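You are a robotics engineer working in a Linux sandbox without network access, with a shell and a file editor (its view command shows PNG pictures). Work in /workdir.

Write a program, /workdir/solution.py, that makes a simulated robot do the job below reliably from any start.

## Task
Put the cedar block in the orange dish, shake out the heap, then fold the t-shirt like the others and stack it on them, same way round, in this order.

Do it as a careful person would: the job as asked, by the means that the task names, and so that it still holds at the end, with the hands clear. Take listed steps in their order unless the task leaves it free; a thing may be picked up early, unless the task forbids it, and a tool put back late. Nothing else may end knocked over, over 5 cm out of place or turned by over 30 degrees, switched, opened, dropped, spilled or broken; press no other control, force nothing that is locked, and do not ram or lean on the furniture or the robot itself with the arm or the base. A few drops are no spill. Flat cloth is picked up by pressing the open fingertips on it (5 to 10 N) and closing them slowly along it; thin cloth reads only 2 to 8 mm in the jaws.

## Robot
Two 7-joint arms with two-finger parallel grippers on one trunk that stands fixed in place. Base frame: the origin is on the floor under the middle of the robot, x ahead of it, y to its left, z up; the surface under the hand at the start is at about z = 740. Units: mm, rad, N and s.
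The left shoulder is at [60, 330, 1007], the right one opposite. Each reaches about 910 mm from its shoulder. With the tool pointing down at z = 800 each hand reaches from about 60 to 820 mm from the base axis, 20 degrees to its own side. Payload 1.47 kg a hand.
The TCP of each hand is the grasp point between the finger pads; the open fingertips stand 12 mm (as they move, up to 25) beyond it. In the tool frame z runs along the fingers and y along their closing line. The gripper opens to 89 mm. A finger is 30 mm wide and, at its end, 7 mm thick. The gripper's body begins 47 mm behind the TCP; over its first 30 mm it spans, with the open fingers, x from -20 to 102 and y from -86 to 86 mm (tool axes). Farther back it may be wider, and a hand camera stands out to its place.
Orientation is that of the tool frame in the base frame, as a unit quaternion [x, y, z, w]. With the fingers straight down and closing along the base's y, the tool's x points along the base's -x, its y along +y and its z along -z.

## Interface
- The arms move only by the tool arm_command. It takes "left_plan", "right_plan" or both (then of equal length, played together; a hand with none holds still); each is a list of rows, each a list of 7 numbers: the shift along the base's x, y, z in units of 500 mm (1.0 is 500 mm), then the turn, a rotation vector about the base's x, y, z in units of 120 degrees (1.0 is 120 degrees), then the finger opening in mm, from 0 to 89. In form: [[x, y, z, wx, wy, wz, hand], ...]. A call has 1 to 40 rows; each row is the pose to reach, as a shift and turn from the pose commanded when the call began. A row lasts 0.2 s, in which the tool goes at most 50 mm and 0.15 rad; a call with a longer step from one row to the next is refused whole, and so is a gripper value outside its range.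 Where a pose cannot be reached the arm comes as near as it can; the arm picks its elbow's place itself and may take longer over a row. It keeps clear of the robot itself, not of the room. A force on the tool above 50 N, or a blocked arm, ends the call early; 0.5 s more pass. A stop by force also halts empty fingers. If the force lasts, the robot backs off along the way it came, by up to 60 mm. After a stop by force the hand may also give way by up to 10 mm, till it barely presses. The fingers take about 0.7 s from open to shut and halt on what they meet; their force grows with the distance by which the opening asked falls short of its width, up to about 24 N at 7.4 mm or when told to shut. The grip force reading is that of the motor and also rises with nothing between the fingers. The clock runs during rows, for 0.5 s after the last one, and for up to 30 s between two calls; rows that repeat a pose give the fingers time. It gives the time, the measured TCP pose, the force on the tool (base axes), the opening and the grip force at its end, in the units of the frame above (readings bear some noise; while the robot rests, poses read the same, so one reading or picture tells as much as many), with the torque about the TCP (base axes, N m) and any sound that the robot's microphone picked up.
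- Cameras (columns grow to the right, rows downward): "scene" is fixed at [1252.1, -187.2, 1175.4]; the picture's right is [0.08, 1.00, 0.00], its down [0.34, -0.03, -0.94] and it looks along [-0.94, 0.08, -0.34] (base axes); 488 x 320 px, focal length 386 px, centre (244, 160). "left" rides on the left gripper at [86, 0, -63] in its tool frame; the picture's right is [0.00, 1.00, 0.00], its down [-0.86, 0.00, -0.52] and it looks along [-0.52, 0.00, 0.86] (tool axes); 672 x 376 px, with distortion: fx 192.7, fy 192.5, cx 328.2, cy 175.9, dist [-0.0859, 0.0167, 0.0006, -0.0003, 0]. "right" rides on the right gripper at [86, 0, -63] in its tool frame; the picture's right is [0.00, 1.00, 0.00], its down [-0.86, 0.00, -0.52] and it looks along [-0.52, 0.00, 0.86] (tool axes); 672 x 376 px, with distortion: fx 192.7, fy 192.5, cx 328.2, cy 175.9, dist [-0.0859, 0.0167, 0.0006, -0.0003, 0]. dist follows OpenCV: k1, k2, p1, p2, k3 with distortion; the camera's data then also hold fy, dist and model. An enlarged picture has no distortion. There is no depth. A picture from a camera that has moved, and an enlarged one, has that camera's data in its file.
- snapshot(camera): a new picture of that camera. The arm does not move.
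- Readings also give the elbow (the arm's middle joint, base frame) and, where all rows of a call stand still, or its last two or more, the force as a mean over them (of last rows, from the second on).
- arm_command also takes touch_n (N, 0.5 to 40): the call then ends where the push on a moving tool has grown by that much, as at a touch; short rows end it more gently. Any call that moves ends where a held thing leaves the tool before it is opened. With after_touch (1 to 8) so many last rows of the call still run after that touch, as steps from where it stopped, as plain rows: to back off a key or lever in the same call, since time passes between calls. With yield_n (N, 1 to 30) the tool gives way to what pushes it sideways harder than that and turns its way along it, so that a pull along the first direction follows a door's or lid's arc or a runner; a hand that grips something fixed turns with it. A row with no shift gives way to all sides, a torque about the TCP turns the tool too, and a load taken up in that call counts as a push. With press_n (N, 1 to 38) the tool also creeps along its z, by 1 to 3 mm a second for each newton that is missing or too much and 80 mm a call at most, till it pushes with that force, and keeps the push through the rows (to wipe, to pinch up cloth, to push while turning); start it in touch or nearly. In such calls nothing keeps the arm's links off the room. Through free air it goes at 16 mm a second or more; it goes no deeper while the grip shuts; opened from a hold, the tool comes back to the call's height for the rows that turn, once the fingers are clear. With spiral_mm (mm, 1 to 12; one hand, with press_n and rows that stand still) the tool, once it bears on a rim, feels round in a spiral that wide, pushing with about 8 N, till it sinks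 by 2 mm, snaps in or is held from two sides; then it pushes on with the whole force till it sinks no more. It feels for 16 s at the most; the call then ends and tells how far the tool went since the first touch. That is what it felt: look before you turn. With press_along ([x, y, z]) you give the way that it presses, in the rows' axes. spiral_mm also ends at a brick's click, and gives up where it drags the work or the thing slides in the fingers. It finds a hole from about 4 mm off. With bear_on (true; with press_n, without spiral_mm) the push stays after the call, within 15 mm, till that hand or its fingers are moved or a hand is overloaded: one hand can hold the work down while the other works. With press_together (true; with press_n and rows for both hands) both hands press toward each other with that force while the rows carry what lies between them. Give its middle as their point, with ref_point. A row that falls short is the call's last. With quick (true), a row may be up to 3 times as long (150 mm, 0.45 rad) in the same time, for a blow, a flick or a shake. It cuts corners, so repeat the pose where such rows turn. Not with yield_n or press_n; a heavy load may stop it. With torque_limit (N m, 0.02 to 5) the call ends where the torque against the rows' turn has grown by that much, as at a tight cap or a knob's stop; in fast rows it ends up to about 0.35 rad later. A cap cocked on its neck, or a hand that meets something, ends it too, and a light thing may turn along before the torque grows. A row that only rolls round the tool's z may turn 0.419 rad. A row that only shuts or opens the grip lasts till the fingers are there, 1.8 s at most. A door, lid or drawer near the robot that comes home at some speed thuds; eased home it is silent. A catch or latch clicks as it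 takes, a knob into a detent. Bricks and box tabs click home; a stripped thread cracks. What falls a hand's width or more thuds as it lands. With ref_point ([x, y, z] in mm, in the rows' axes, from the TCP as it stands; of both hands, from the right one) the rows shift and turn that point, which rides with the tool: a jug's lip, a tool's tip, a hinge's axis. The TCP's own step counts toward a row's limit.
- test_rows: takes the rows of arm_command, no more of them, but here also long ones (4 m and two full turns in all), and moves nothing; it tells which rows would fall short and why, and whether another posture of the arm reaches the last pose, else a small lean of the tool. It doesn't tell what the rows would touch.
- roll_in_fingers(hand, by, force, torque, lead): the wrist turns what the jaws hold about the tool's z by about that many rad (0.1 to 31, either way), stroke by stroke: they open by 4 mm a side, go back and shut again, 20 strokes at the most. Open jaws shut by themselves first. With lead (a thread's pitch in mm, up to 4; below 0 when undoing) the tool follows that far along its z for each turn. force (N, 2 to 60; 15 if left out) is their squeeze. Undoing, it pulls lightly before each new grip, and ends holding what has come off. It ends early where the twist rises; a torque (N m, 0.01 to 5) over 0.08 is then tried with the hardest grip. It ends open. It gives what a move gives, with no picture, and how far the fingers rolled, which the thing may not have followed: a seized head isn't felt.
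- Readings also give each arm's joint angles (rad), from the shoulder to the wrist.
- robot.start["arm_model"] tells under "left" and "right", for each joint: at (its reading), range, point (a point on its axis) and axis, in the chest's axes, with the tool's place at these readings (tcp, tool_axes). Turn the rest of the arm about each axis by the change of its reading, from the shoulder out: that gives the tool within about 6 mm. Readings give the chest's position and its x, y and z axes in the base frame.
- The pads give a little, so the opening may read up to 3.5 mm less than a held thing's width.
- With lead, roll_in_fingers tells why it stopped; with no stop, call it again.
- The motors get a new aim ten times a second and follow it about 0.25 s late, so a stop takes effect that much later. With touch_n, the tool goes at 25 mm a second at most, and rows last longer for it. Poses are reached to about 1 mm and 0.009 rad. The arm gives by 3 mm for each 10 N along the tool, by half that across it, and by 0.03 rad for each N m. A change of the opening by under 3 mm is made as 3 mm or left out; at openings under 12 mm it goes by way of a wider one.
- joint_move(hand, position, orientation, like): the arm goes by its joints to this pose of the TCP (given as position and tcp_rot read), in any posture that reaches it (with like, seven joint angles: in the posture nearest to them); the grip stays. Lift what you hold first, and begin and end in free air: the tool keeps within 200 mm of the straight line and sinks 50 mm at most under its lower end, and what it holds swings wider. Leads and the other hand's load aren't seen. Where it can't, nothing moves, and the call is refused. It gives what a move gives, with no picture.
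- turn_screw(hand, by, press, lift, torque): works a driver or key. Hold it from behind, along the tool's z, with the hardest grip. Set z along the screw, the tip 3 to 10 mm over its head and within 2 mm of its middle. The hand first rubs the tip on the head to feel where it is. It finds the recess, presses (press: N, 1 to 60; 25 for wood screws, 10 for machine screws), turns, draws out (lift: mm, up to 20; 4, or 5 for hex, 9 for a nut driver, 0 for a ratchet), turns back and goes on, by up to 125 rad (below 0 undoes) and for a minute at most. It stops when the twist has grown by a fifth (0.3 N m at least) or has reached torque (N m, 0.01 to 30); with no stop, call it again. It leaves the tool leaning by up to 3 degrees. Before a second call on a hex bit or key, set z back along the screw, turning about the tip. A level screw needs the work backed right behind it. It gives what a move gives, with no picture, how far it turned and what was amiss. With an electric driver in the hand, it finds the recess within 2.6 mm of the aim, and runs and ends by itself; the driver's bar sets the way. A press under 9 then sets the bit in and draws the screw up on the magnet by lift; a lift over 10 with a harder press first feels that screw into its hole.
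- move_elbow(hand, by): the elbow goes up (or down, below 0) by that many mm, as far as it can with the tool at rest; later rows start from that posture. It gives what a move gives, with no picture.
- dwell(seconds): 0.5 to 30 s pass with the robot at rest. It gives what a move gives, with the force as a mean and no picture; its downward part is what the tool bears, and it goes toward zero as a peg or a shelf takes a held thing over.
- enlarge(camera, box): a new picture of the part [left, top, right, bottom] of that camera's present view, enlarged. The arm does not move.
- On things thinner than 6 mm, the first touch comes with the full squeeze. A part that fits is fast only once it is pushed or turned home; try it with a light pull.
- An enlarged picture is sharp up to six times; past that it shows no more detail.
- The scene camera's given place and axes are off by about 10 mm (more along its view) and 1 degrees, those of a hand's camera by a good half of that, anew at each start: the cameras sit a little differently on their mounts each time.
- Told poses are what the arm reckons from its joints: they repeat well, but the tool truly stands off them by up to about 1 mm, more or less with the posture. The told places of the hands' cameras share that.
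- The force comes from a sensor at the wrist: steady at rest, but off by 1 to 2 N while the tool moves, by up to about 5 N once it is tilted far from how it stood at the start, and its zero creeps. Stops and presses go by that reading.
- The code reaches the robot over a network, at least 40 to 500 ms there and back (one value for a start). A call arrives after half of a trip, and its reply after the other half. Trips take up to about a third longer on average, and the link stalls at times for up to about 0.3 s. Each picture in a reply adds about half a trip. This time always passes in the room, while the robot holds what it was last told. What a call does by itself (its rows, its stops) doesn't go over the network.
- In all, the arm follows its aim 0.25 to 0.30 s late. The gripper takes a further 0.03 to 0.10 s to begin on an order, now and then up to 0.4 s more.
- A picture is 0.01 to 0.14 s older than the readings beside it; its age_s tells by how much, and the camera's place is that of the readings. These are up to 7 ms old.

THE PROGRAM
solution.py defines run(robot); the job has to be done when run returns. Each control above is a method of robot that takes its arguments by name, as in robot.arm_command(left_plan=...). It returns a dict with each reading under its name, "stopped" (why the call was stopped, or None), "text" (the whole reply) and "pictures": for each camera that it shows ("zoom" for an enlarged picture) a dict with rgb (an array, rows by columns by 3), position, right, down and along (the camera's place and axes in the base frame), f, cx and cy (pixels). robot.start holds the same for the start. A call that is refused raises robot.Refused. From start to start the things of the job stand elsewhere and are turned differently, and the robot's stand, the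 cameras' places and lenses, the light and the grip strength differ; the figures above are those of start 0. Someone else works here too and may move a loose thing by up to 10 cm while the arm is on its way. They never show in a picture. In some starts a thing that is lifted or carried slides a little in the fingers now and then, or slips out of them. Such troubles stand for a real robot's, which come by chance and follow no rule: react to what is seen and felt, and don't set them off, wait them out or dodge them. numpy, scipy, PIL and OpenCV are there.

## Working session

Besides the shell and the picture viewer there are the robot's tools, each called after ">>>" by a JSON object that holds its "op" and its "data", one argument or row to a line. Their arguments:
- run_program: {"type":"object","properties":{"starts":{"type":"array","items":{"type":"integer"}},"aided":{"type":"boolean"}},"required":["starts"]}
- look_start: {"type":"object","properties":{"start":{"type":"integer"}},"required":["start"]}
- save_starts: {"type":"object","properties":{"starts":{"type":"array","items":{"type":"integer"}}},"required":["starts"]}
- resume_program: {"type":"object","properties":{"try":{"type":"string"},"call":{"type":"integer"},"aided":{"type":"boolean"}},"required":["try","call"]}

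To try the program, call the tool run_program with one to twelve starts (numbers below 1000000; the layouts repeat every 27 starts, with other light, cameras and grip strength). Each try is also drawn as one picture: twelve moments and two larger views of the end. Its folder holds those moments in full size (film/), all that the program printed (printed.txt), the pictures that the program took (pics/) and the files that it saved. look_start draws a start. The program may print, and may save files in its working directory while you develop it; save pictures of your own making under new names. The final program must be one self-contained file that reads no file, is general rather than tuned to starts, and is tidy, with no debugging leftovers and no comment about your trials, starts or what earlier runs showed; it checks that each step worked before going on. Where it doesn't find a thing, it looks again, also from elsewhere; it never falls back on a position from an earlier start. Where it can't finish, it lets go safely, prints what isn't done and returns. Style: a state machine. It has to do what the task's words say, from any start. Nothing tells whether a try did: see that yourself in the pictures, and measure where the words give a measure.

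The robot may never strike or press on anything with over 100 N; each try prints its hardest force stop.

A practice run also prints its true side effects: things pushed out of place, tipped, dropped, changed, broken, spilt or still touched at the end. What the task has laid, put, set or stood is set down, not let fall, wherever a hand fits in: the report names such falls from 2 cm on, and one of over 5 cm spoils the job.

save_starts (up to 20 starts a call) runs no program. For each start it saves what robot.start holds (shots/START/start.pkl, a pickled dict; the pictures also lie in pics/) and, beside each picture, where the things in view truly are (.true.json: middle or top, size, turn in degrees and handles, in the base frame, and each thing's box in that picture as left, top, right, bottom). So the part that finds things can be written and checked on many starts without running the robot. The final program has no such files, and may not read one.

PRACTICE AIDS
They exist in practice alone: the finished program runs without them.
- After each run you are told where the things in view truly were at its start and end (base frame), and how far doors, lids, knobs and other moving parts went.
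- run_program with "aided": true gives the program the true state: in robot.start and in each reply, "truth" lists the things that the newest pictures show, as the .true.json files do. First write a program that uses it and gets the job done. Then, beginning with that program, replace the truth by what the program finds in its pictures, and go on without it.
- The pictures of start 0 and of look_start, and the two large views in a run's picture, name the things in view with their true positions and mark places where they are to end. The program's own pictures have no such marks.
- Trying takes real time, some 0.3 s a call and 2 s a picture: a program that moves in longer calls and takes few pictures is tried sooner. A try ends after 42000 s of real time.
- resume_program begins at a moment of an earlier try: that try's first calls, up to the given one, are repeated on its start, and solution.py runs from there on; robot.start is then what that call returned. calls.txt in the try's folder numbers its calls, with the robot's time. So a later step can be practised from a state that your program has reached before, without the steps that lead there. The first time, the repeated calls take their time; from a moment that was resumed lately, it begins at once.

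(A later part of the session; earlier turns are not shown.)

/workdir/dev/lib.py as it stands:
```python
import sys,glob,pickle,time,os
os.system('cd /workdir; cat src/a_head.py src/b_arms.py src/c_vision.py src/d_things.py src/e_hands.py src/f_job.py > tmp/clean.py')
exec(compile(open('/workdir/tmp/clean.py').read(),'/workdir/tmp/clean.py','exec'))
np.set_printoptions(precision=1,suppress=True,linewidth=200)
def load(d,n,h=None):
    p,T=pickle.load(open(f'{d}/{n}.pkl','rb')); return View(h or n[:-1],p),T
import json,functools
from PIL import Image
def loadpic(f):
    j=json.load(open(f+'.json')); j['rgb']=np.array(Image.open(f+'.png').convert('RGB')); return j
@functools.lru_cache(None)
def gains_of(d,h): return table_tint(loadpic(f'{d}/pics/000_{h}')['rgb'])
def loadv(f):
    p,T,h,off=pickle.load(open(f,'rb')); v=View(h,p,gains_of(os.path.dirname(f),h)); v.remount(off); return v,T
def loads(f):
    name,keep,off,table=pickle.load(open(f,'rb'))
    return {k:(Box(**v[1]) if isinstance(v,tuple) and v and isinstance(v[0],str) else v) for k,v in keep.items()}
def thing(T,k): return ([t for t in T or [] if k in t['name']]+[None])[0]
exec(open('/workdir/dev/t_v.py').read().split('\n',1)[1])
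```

View /workdir/tmp/m.png

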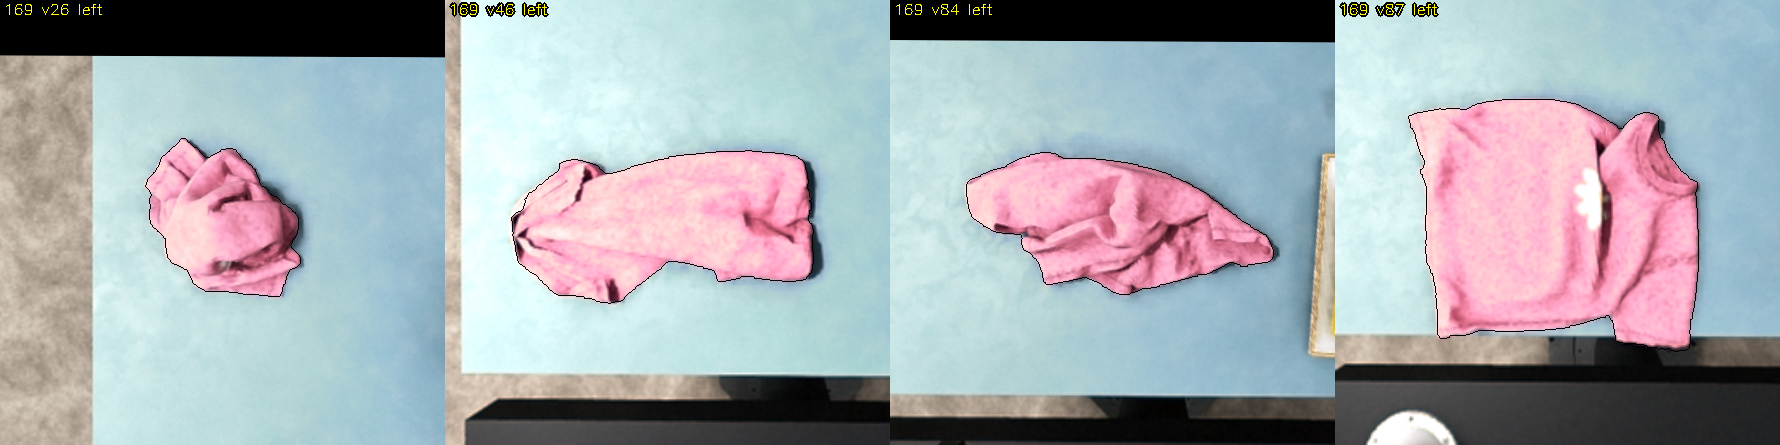

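```bash
cd /workdir && for s in 159 160 161 162 163 164 165 166 167 168 170; do echo $s $(grep packet runs/027_start$s/log.txt | awk '{print $(NF-3)"x"$(NF-2)}') $(awk '/== stack/{f=1} f&&/ w[0-9]/{print}' runs/027_start$s/log.txt | sed -n 3,4p | grep -o " w[0-9.]*"); done; PAT=fold_sides,line_up,check_stack SKIP=3 N=4 COLS=8 SC=2.0 R=225 python3 dev/seq.py 027 165 170 162 160 163 167 159 161
```

```text
159 216x180 218x181 219x181 220x188 w36.4 w36.4 w7.9 w7.6
160 217x182 219x182 223x202 w36.0 w36.7 w w9.2 w7.7
161 218x184 216x184 218x186 w42.1 w42.3 w42.1 w42.3
162 217x182 220x182 220x182 223x202 w36.8 w36.4 w7.6 w4.1
163 216x191 218x188 226x203 w36.8 w36.4 w w8.0 w8.4
164 217x189 221x190 219x199 w36.7 w36.4 w w8.3 w8.6
165 223x180 226x183 228x215 221x185 220x186 225x200 w36.4 w36.4 w w7.2 w7.2
166 219x192 224x189 224x189 227x201 w40.7 w40.7 w w7.6 w7.6
167 221x178 223x176 224x183 w36.0 w36.3 w36.0 w36.3
168 219x183 221x177 220x178 224x188 w36.5 w36.5 w w8.7 w8.0
170 220x181 219x181 219x181 223x198 w36.8 w36.5 w6.7 w6.4
```

View /workdir/tmp/m.png

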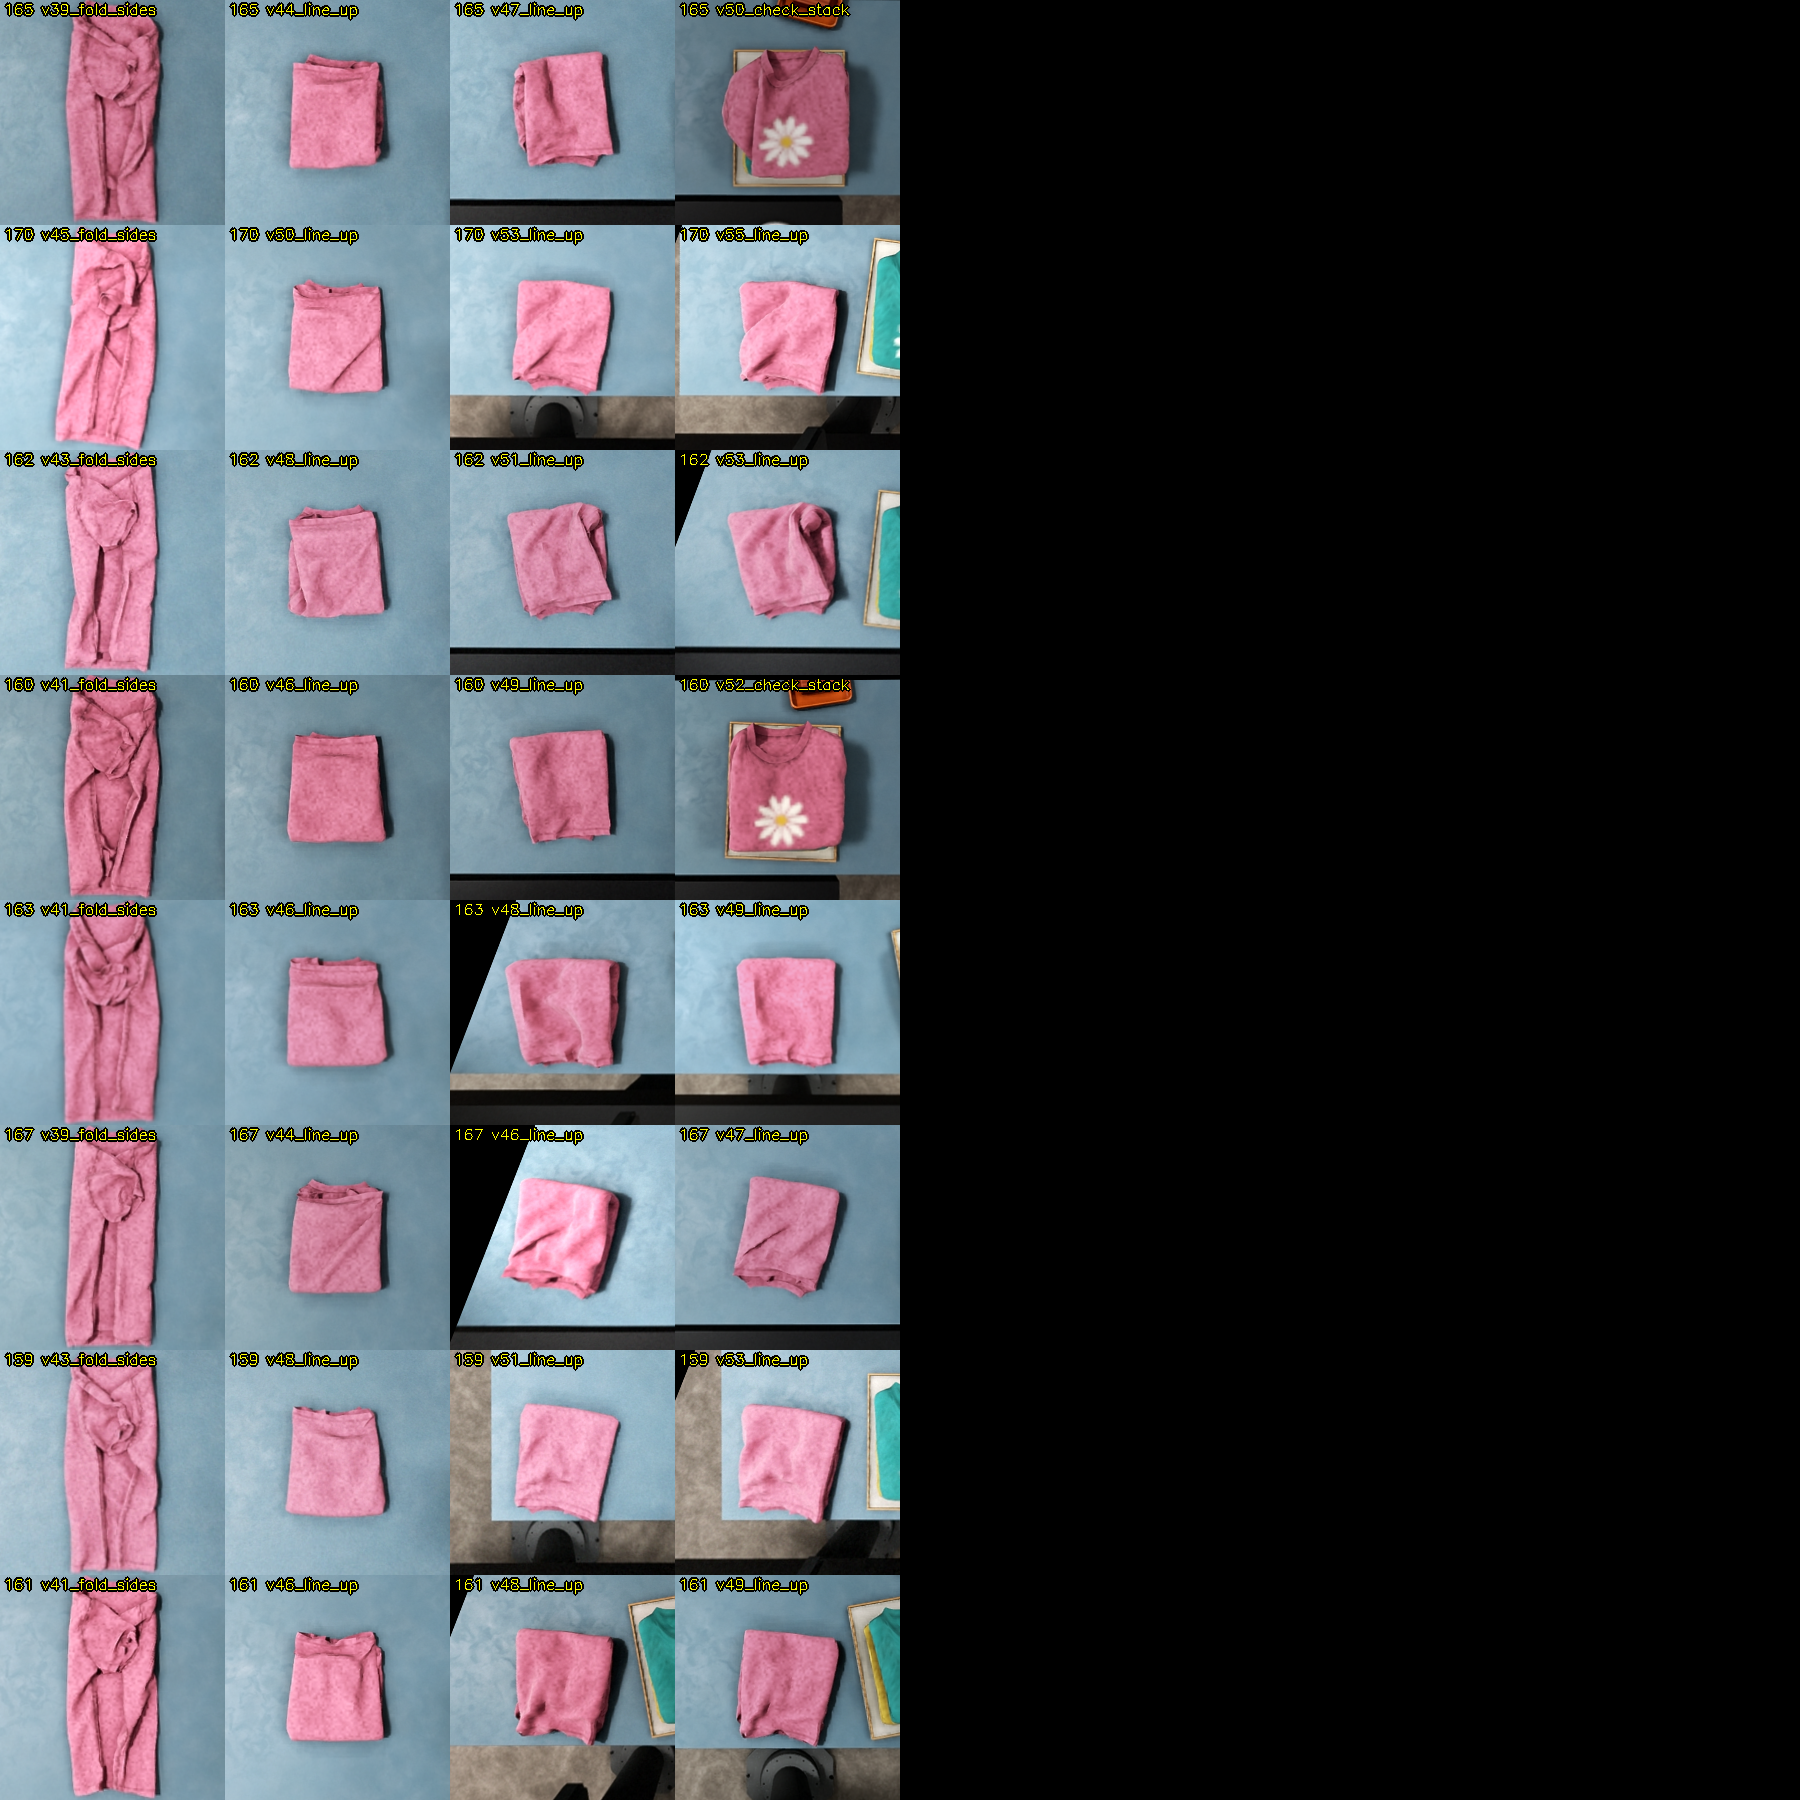

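```bash
cd /workdir; ls; wc -l src/*; cat build.sh; cat src/a_head.py src/b_arms.py
```

```text
build.sh
dev
pics
runs
shots
solution.py
src
src_018
src_019
src_023
src_024
src_025
src_026
src_027
start0
tmp
   50 src/a_head.py
  199 src/b_arms.py
  212 src/c_vision.py
  255 src/d_things.py
  192 src/e_hands.py
  455 src/f_job.py
   61 src/z_debug.py
 1424 total
#!/bin/bash
cd /workdir; cat src/a_head.py src/b_arms.py src/c_vision.py src/d_things.py src/e_hands.py src/f_job.py > tmp/clean.py
if [ "$1" = clean ]; then cp tmp/clean.py solution.py; else cat tmp/clean.py src/z_debug.py $1 > solution.py; fi
python3 -c "import ast;ast.parse(open('solution.py').read())"
"""Put the cedar block in the dish, shake out the t-shirt, fold it and stack it on the pile.

Lengths are in mm and angles in degrees, in the robot's base frame.
"""
import math
from collections import Counter
from dataclasses import dataclass, replace

import cv2
import numpy as np
from scipy.optimize import least_squares
from scipy.spatial import cKDTree
from scipy.spatial.transform import Rotation

TABLE = 740.0
HANDS = ("left", "right")
SIDE = {"left": 1, "right": -1}
OTHER = {"left": "right", "right": "left"}


class GiveUp(Exception):
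    """The job cannot be finished."""


# ---------------------------------------------------------------- plane geometry

def unit(v):
    return np.asarray(v, float) / max(np.linalg.norm(v), 1e-9)


def heading(v):
    return math.degrees(math.atan2(v[1], v[0]))


def direction(angle):
    return np.array([math.cos(math.radians(angle)), math.sin(math.radians(angle))])


def left_of(v):
    return np.array([-v[1], v[0]])


def wrapped(angle, period=360):
    return (angle + period / 2) % period - period / 2


def distance(a, b):
    return float(np.linalg.norm(np.asarray(a, float) - b))


# ---------------------------------------------------------------- arms

SHOULDER = {hand: np.array([60.0, 330.0 * SIDE[hand], 1007.0]) for hand in HANDS}
TIP_BEYOND_TCP = 25.0           # ends of the shut fingers
TIP_TO_WRIST, WRIST_OFFSET = 272.0, 76.0
SHORTEST, LONGEST = 112.0, 625.0  # usable distance from shoulder to wrist
OPEN = 89.0
CLEAR = 900.0                   # the fingers pass over all things at this height
CLEAR_OF_BODY = 320.0           # from this x on a hand can rise in front of the other arm
STEEPEST = 43.0                 # most lean with which a low hand stays clear of the table
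FINGERS_DOWN = Rotation.from_quat([0, 1, 0, 0])


@dataclass(frozen=True)
class Pose:
    """Place of the shut fingertips, turn about the vertical, tilt of the fingers and opening.

    The yaw counts whole turns. The lean points the way the fingers do; its length is the tilt.
    """
    xy: np.ndarray
    z: float
    yaw: float
    lean: np.ndarray = (0.0, 0.0)
    grip: float = 0.0

    def but(self, **changes):
        return replace(self, **changes)

    def shifted(self, dxy=(0.0, 0.0), dz=0.0):
        return self.but(xy=np.add(self.xy, dxy), z=self.z + dz)

    def vector(self):
        return np.array([*self.xy, self.z, self.yaw, *self.lean, self.grip], float)

    def toward(self, other, part):
        v = self.vector() + part * (other.vector() - self.vector())
        return Pose(v[:2], v[2], v[3], v[4:6], v[6])

    def rotation(self):
        return tilt(self.lean) * Rotation.from_euler("z", self.yaw, degrees=True) * FINGERS_DOWN

    def behind_tip(self, length):
        return self.vector()[:3] - self.rotation().apply([0, 0, length])


def tilt(lean):
    return Rotation.from_rotvec(np.radians([lean[1], -lean[0], 0.0]))


def azimuth(hand, xy):
    return heading(np.asarray(xy) - SHOULDER[hand][:2])


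def stretch(hand, pose):
    """Distance from the shoulder to the wrist."""
    arm = pose.behind_tip(TIP_TO_WRIST) - SHOULDER[hand]
    along = arm @ pose.rotation().apply([0, 0, 1])
    return math.hypot(along, math.sqrt(max(arm @ arm - along ** 2, 0)) - WRIST_OFFSET)


def out_of_reach(hand, pose):
    length = stretch(hand, pose)
    return max(length - LONGEST, SHORTEST - length, 0)


def within_reach(hand, pose, line=None):
    """The pose with as little more lean as the arm needs to get there, along the line if one is given."""
    line = direction(azimuth(hand, pose.xy)) if line is None else line
    options = (pose.but(lean=np.add(pose.lean, angle * line)) for angle in sorted(range(-70, 71, 2), key=abs))
    return min((option for option in options if pose.z > TABLE + 90 or np.linalg.norm(option.lean) <= STEEPEST),
               key=lambda option: out_of_reach(hand, option), default=pose)


def nearer_hand(*places):
    return min(HANDS, key=lambda hand: max(distance(xy, SHOULDER[hand][:2]) for xy in places))


def yaw_near(hand, xy, yaw, period, middle=180):
    """Of the yaws that are a period apart, the one nearest this place in the last joint's range."""
    wanted = azimuth(hand, xy) + SIDE[hand] * middle
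    return wanted + wrapped(yaw - wanted, period)


def closing_yaw(hand, xy, line, middle=180):
    """The yaw at which the jaws close along the line."""
    return yaw_near(hand, xy, heading(line) - 90, 180, middle)


class Arms:
    """Moves the hands through poses and keeps track of where they are."""

    def __init__(self, robot):
        self.robot = robot
        self.reply = robot.start
        self.pose = {hand: self._read(hand, self.width(hand)) for hand in HANDS}

    def width(self, hand):
        return self.reply[hand + "_grip_width"]

    def _read(self, hand, grip):
        rotation = Rotation.from_quat(self.reply[hand + "_tcp_rot"])
        fingers = rotation.apply([0, 0, 1])
        tip = np.array(self.reply[hand + "_position"]) + TIP_BEYOND_TCP * fingers
        lean = math.degrees(math.acos(np.clip(-fingers[2], -1, 1))) * unit(fingers[:2])
        yaw = heading((tilt(lean).inv() * rotation).apply([-1, 0, 0]))
        last_joint = math.degrees(self.reply[hand + "_joint angles"][6])
        return Pose(tip[:2], tip[2], yaw_near(hand, tip[:2], yaw, 360, 180 + last_joint), lean, min(grip, OPEN))

    def _note(self, reply, grips):
        self.reply = reply
        self.pose = {hand: self._read(hand, grips.get(hand, self.pose[hand].grip)) for hand in HANDS}

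    def _plan(self, hand, rows):
        start = self.pose[hand]
        return [[*((row.behind_tip(TIP_BEYOND_TCP) - start.behind_tip(TIP_BEYOND_TCP)) / 500).tolist(),
                 *((row.rotation() * start.rotation().inv()).as_rotvec() / math.radians(120)).tolist(),
                 float(np.clip(row.grip, 0, OPEN))] for row in rows]

    def move(self, ways, step=42.0, rest=0, **options):
        """Take each hand through its list of poses, in step with the other. False if it didn't get there."""
        turn = 21.0 if options.get("quick") else 7.2
        ways = {hand: [within_reach(hand, pose) for pose in way] for hand, way in ways.items()}
        while any(ways.values()):
            rows = self._next_rows(ways, step, turn)
            if not any(ways.values()):
                rows = {hand: (r + r[-1:] * rest)[:40] for hand, r in rows.items()}
            reply = self.robot.arm_command(**{hand + "_plan": self._plan(hand, r) for hand, r in rows.items()}, **options)
            self._note(reply, {hand: r[-1].grip for hand, r in rows.items()})
            astray = max(distance(self.pose[hand].xy, r[-1].xy) for hand, r in rows.items())
            if reply["stopped"] or astray > 15:
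                return False
        return True

    def _next_rows(self, ways, step, turn):
        """Rows for one call; the poses that they get to are taken off the ways."""
        at = {hand: self.pose[hand] for hand in ways}
        rows = {hand: [] for hand in ways}
        for _ in range(40):
            gaps = [way[0].vector() - at[hand].vector() for hand, way in ways.items()]
            left = max(1, *(math.ceil(max(np.linalg.norm(g[:3]) / step, np.linalg.norm(g[3:6]) / turn) - 1e-6) for g in gaps))
            for hand, way in ways.items():
                at[hand] = way.pop(0) if left == 1 else at[hand].toward(way[0], 1 / left)
                rows[hand].append(at[hand])
            if not any(ways.values()) or any(np.linalg.norm((at[h].vector() - self.pose[h].vector())[3:6]) > 150 for h in ways):
                break
        return rows

    def travel(self, ways):
        """Move briskly through free air."""
        return self.move(ways, step=110.0, rest=1, quick=True)

    def approach(self, goals):
        """Rise clear of all things, cross over and come to the given poses from above."""
        for _ in range(2):
            for hand in goals:
                if abs(self.reply[hand + "_joint angles"][2]) > 0.9 and self.gap() > 300:
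                    self.travel({hand: [self.lifted(hand, CLEAR + 50)]})
                    self.unwind(hand)
            if self.travel({hand: [self.lifted(hand)] * 2 + [goal.but(z=max(goal.z, CLEAR))] for hand, goal in goals.items()}):
                return all(goal.z >= CLEAR for goal in goals.values()) or self.move({hand: [goal] for hand, goal in goals.items()})
        return False

    def lifted(self, hand, height=CLEAR):
        pose = self.pose[hand]
        return pose.but(xy=np.array([max(pose.xy[0], CLEAR_OF_BODY), pose.xy[1]]), z=max(pose.z, height))

    def gap(self):
        return distance(self.pose["left"].xy, self.pose["right"].xy)

    def parked(self, hand):
        return Pose(np.array([CLEAR_OF_BODY, 540.0 * SIDE[hand]]), 1130.0, 200.0 * SIDE[hand], grip=OPEN)

    def make_room(self, *working):
        """Park the hands that have nothing to do; where one blocks the other, park both."""
        idle = [hand for hand in HANDS if hand not in working and distance(self.pose[hand].xy, self.parked(hand).xy) > 20]
        if idle and not self.approach({hand: self.parked(hand) for hand in idle}) and not self.holders():
            self.approach({hand: self.parked(hand) for hand in HANDS})

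    def holders(self):
        """The hands that have something between their jaws."""
        return [hand for hand in HANDS if self.pose[hand].grip == 0 and self.width(hand) > 0.8]

    def holding(self, *hands):
        return set(hands) <= set(self.holders())

    def unwind(self, hand):
        """Bring the arm into its plain posture, elbow up, from which it reaches all of the table."""
        pose = self.pose[hand]
        swing = math.radians(azimuth(hand, pose.xy))
        roll = SIDE[hand] * (math.radians(pose.yaw) - swing) - math.pi
        try:
            reply = self.robot.joint_move(hand=hand, position=pose.behind_tip(TIP_BEYOND_TCP).tolist(),
                                          orientation=pose.rotation().as_quat().tolist(),
                                          like=[-SIDE[hand] * swing, 0.0, 0.0, 1.7, 0.0, 1.5, roll])
        except self.robot.Refused:
            return
        self._note(reply, {})
```

```bash
cd /workdir; cat src/c_vision.py
```

```text
# ---------------------------------------------------------------- pictures

TABLE_TINT, DIMMEST_TABLE = (-0.2, 0.09), 120.0


def tints(rgb):
    """Logarithms of red over green, of blue over green and of the brightness."""
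    red, green, blue = cv2.split(np.log(cv2.GaussianBlur(rgb.astype(np.float32), (0, 0), 0.8) + 8))
    return red - green, blue - green, np.maximum(red, green)


def table_tint(rgb):
    """Roughly the tint in which a camera above the table shows its top: that of the bluer half of the view."""
    warm, cold, light = tints(rgb[len(rgb) // 4:-len(rgb) // 4])
    lit = light > math.log(70)
    table = lit & (cold - warm > np.median((cold - warm)[lit]))
    return np.median(warm[table]), np.median(cold[table])


def without_cast(rgb, tint):
    """The picture with its colours balanced on the table top, which has roughly this tint in it."""
    warm, cold, light = tints(rgb)
    table = (np.hypot(warm - tint[0], cold - tint[1]) < 0.15) & (light > math.log(50))
    lift = 0.0
    if table.mean() > 0.04:
        tint = np.median(warm[table]), np.median(cold[table])
        lift = max(math.log(DIMMEST_TABLE) - np.median(light[table]), 0.0)
    gains = np.exp(lift + np.array([TABLE_TINT[0] - tint[0], 0.0, TABLE_TINT[1] - tint[1]]))
    balanced = np.clip((rgb + 8.0) * gains - 8, 0, 255).astype(np.uint8)
    # An overexposed red or blue is taken to be no darker than the green beside it.
    return np.where(rgb < 250, balanced, np.maximum(balanced, balanced[..., 1:2]))


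class View:
    """An undistorted picture with the place and the axes of its camera."""

    def __init__(self, hand, picture, tint):
        self.hand, self.rgb = hand, without_cast(picture["rgb"], tint)
        self.focal, self.centre = picture["f"], np.array([picture["cx"], picture["cy"]]) - 0.5
        self.told_place = np.array(picture["position"], float)
        self.told_axes = np.array([picture["right"], picture["down"], picture["along"]], float)
        self.remount(np.zeros(6))

    def remount(self, offset):
        """Correct the camera by a shift and a turn in its own axes."""
        self.place = self.told_place + offset[:3] @ self.told_axes
        self.axes = Rotation.from_rotvec(offset[3:], degrees=True).as_matrix() @ self.told_axes

    def ground(self, pixels, z=TABLE):
        """Where the rays through the pixels meet the level z."""
        rays = np.c_[(pixels - self.centre) / self.focal, np.ones(len(pixels))] @ self.axes
        return self.place[:2] + rays[:, :2] * ((z - self.place[2]) / np.minimum(rays[:, 2:], -0.05))

    def pixels(self, points, z):
        rays = (np.insert(points, 2, z, axis=-1) - self.place) @ self.axes.T
        return self.centre + self.focal * rays[..., :2] / np.maximum(rays[..., 2:], 1.0)

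    def shows_whole(self, outline, z):
        """Whether the outline keeps clear of the picture's frame and of the open fingers."""
        pixels = self.pixels(outline, z)
        above_fingers = pixels[:, 1] < self.centre[1] + 0.19 * self.focal
        return bool(((pixels > 4).all(axis=1) & (pixels[:, 0] < self.rgb.shape[1] - 5) & above_fingers).all())

    def overhead(self, middle, radius, z, scale=1.0):
        """The level z around a place as a map: columns run along x and rows along y."""
        steps = np.arange(-radius, radius, scale)
        pixels = self.pixels(np.dstack(np.meshgrid(middle[0] + steps, middle[1] + steps)), z)
        rgb = cv2.remap(self.rgb, np.clip(pixels, -9, 9999).astype(np.float32), None, cv2.INTER_LINEAR)
        return Map(rgb, np.asarray(middle) - radius, scale)


class Colours:
    """Masks of the things in a picture, by hue and saturation."""

    def __init__(self, rgb):
        warm, cold, light = tints(rgb)
        hue, strength = np.degrees(np.arctan2(cold, warm)), np.hypot(warm, cold)
        lit = light > math.log(48)
        self.table = lit & (cold - warm > 0.12) & (warm > -0.5) & (warm < -0.04) & (cold > -0.03)
        self.shirt = lit & (warm > 0.08) & (hue > -4) & (hue < 60)
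        self.pile = lit & (warm < -0.52) & (abs(cold) < 0.3)
        self.block = lit & (strength > 0.5) & (hue > -42) & (hue < -14)
        self.dish = lit & (strength > 0.6) & (hue > -68) & (hue <= -42)
        self.white = (light > math.log(120)) & (strength < 0.19) & (abs(cold - warm) < 0.22)
        self.yellow = (light > math.log(130)) & (cold < -0.25) & (abs(warm) < -0.6 * cold)


class Map(Colours):
    """A picture redrawn as seen from straight above."""

    def __init__(self, rgb, origin, scale):
        super().__init__(rgb)
        self.rgb, self.origin, self.scale = rgb, origin, scale

    def points(self, mask):
        return self.origin + self.scale * np.argwhere(mask)[:, ::-1]

    def within(self, outline):
        cells = np.round((outline - self.origin) / self.scale).astype(np.int32)
        return cv2.fillPoly(np.zeros(self.rgb.shape[:2], np.uint8), [cells], 1) > 0

    def patches(self, mask, least_area, gap=3.0, thin=3.0):
        """Outlines of the mask's patches, the largest first, without narrow gaps and thin parts."""
        mask = mask.astype(np.uint8)
        for operation, size in ((cv2.MORPH_CLOSE, gap), (cv2.MORPH_OPEN, thin)):
            mask = cv2.morphologyEx(mask, operation, cv2.getStructuringElement(cv2.MORPH_ELLIPSE, (int(size / self.scale) | 1,) * 2))
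        found = [self.origin + self.scale * c[:, 0] for c in cv2.findContours(mask, cv2.RETR_EXTERNAL, cv2.CHAIN_APPROX_NONE)[0]]
        return sorted((c for c in found if area(c) >= least_area), key=area, reverse=True)

    def daisy(self, outline):
        """The middle of the print on a shirt with this outline: a yellow dot among white petals."""
        hull = cv2.convexHull(outline.astype(np.float32))[:, 0]
        for dot in self.patches(self.yellow, 50, thin=4):
            middle = dot.mean(axis=0)
            if area(dot) < 700 and depth_in(hull, middle) > -10 and (self.white & self.disc(middle, 26)).sum() * self.scale ** 2 > 600:
                return middle
        return None

    def disc(self, middle, radius):
        return self.within(middle + radius * np.array([direction(a) for a in range(0, 360, 15)]))


def area(outline):
    return cv2.contourArea(outline.astype(np.float32))


def depth_in(outline, point):
    """How far the point lies inside the outline; below zero it lies outside."""
    return cv2.pointPolygonTest(outline.astype(np.float32), (float(point[0]), float(point[1])), True)


@dataclass(frozen=True)
class Box:
    """A rectangle on the table; also a frame with u along its axis and v to the left of that."""
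    middle: np.ndarray
    axis: np.ndarray
    length: float = 0.0
    width: float = 0.0

    @staticmethod
    def around(points):
        middle, (a, b), angle = cv2.minAreaRect(np.asarray(points, np.float32))
        return Box(np.array(middle), direction(angle if a >= b else angle + 90), max(a, b), min(a, b))

    def world(self, u, v=0.0):
        return self.middle + np.multiply.outer(u, self.axis) + np.multiply.outer(v, left_of(self.axis))

    def local(self, points):
        return (np.asarray(points) - self.middle) @ np.array([self.axis, left_of(self.axis)]).T

    def corners(self, margin=0.0):
        return self.world(np.array([1, 1, -1, -1]) * (self.length / 2 + margin), np.array([1, -1, -1, 1]) * (self.width / 2 + margin))

    def beyond(self, points):
        """How far the points lie outside the nearest side; below zero they lie inside."""
        return (abs(self.local(points)) - [self.length / 2, self.width / 2]).max(axis=-1)


def table_rim(view):
    """Places on the border of the table top, to a fraction of a pixel."""
    window = np.ones((7, 7), np.uint8)
    mask = cv2.morphologyEx(Colours(view.rgb).table.astype(np.uint8), cv2.MORPH_OPEN, window)
    blue = cv2.GaussianBlur(view.rgb[..., 2].astype(np.float32) - view.rgb[..., 0], (0, 0), 0.9)
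    high, low = cv2.dilate(blue, window), cv2.erode(blue, window)
    level = blue - (high + low) / 2
    border = (cv2.morphologyEx(mask, cv2.MORPH_GRADIENT, window[:5, :5]) > 0) & (high - low > 20) & (low > -35)
    found = []
    for step in ((1, 0), (0, 1)):
        beside = np.roll(level, (-step[1], -step[0]), (0, 1))
        rows, columns = np.nonzero((border & (level * beside < 0))[:-1, :-1])
        part = level[rows, columns] / (level - beside)[rows, columns]
        found.append(np.c_[columns, rows] + np.outer(part, step))
    rim = np.vstack(found)[::2]
    return rim[np.linalg.norm(view.ground(rim) - view.place[:2], axis=1) < 900]


def rough_table(views):
    maps = [view.overhead((550, 0), 1400, TABLE, 8.0) for view in views]
    patches = maps[0].patches(sum(m.table.astype(int) for m in maps) >= 2, 2e5, thin=24)
    if not patches:
        raise GiveUp("the table is not in view")
    return Box.around(patches[0])


def calibrate(views):
    """The offsets of the hand cameras that make the table's edges coincide in all views, and the table."""
    rims, rough = [table_rim(view) for view in views], rough_table(views)
    start = np.array([*np.zeros(12), *rough.middle, heading(rough.axis), rough.length, rough.width])
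    spread = np.array([5, 5, 5, 0.5, 0.5, 0.5] * 2 + [200, 200, 20, 200, 200])

    def unpack(x):
        return dict(zip(HANDS, x[:12].reshape(2, 6))), Box(x[12:14], direction(x[14]), x[15], x[16])

    def misses(x, chosen):
        offsets, table = unpack(x)
        for view, rim in zip(views, chosen):
            view.remount(offsets[view.hand])
            points = view.ground(rim)
            reach = np.hypot(np.linalg.norm(points - view.place[:2], axis=1), view.place[2] - TABLE)
            yield table.beyond(points) * (500 / reach) ** 2

    x = start
    for gate in (30.0, 12.0, 5.0, 2.5):
        chosen = [rim[abs(miss) < gate] for rim, miss in zip(rims, misses(x, rims))]
        x = least_squares(lambda y: np.r_[np.concatenate(list(misses(y, chosen))), 2 * (y - start) / spread],
                          x, x_scale=spread, loss="soft_l1", f_scale=gate / 3, max_nfev=15).x
    offsets, table = unpack(x)
    for view in views:
        view.remount(offsets[view.hand])
    return offsets, table
```

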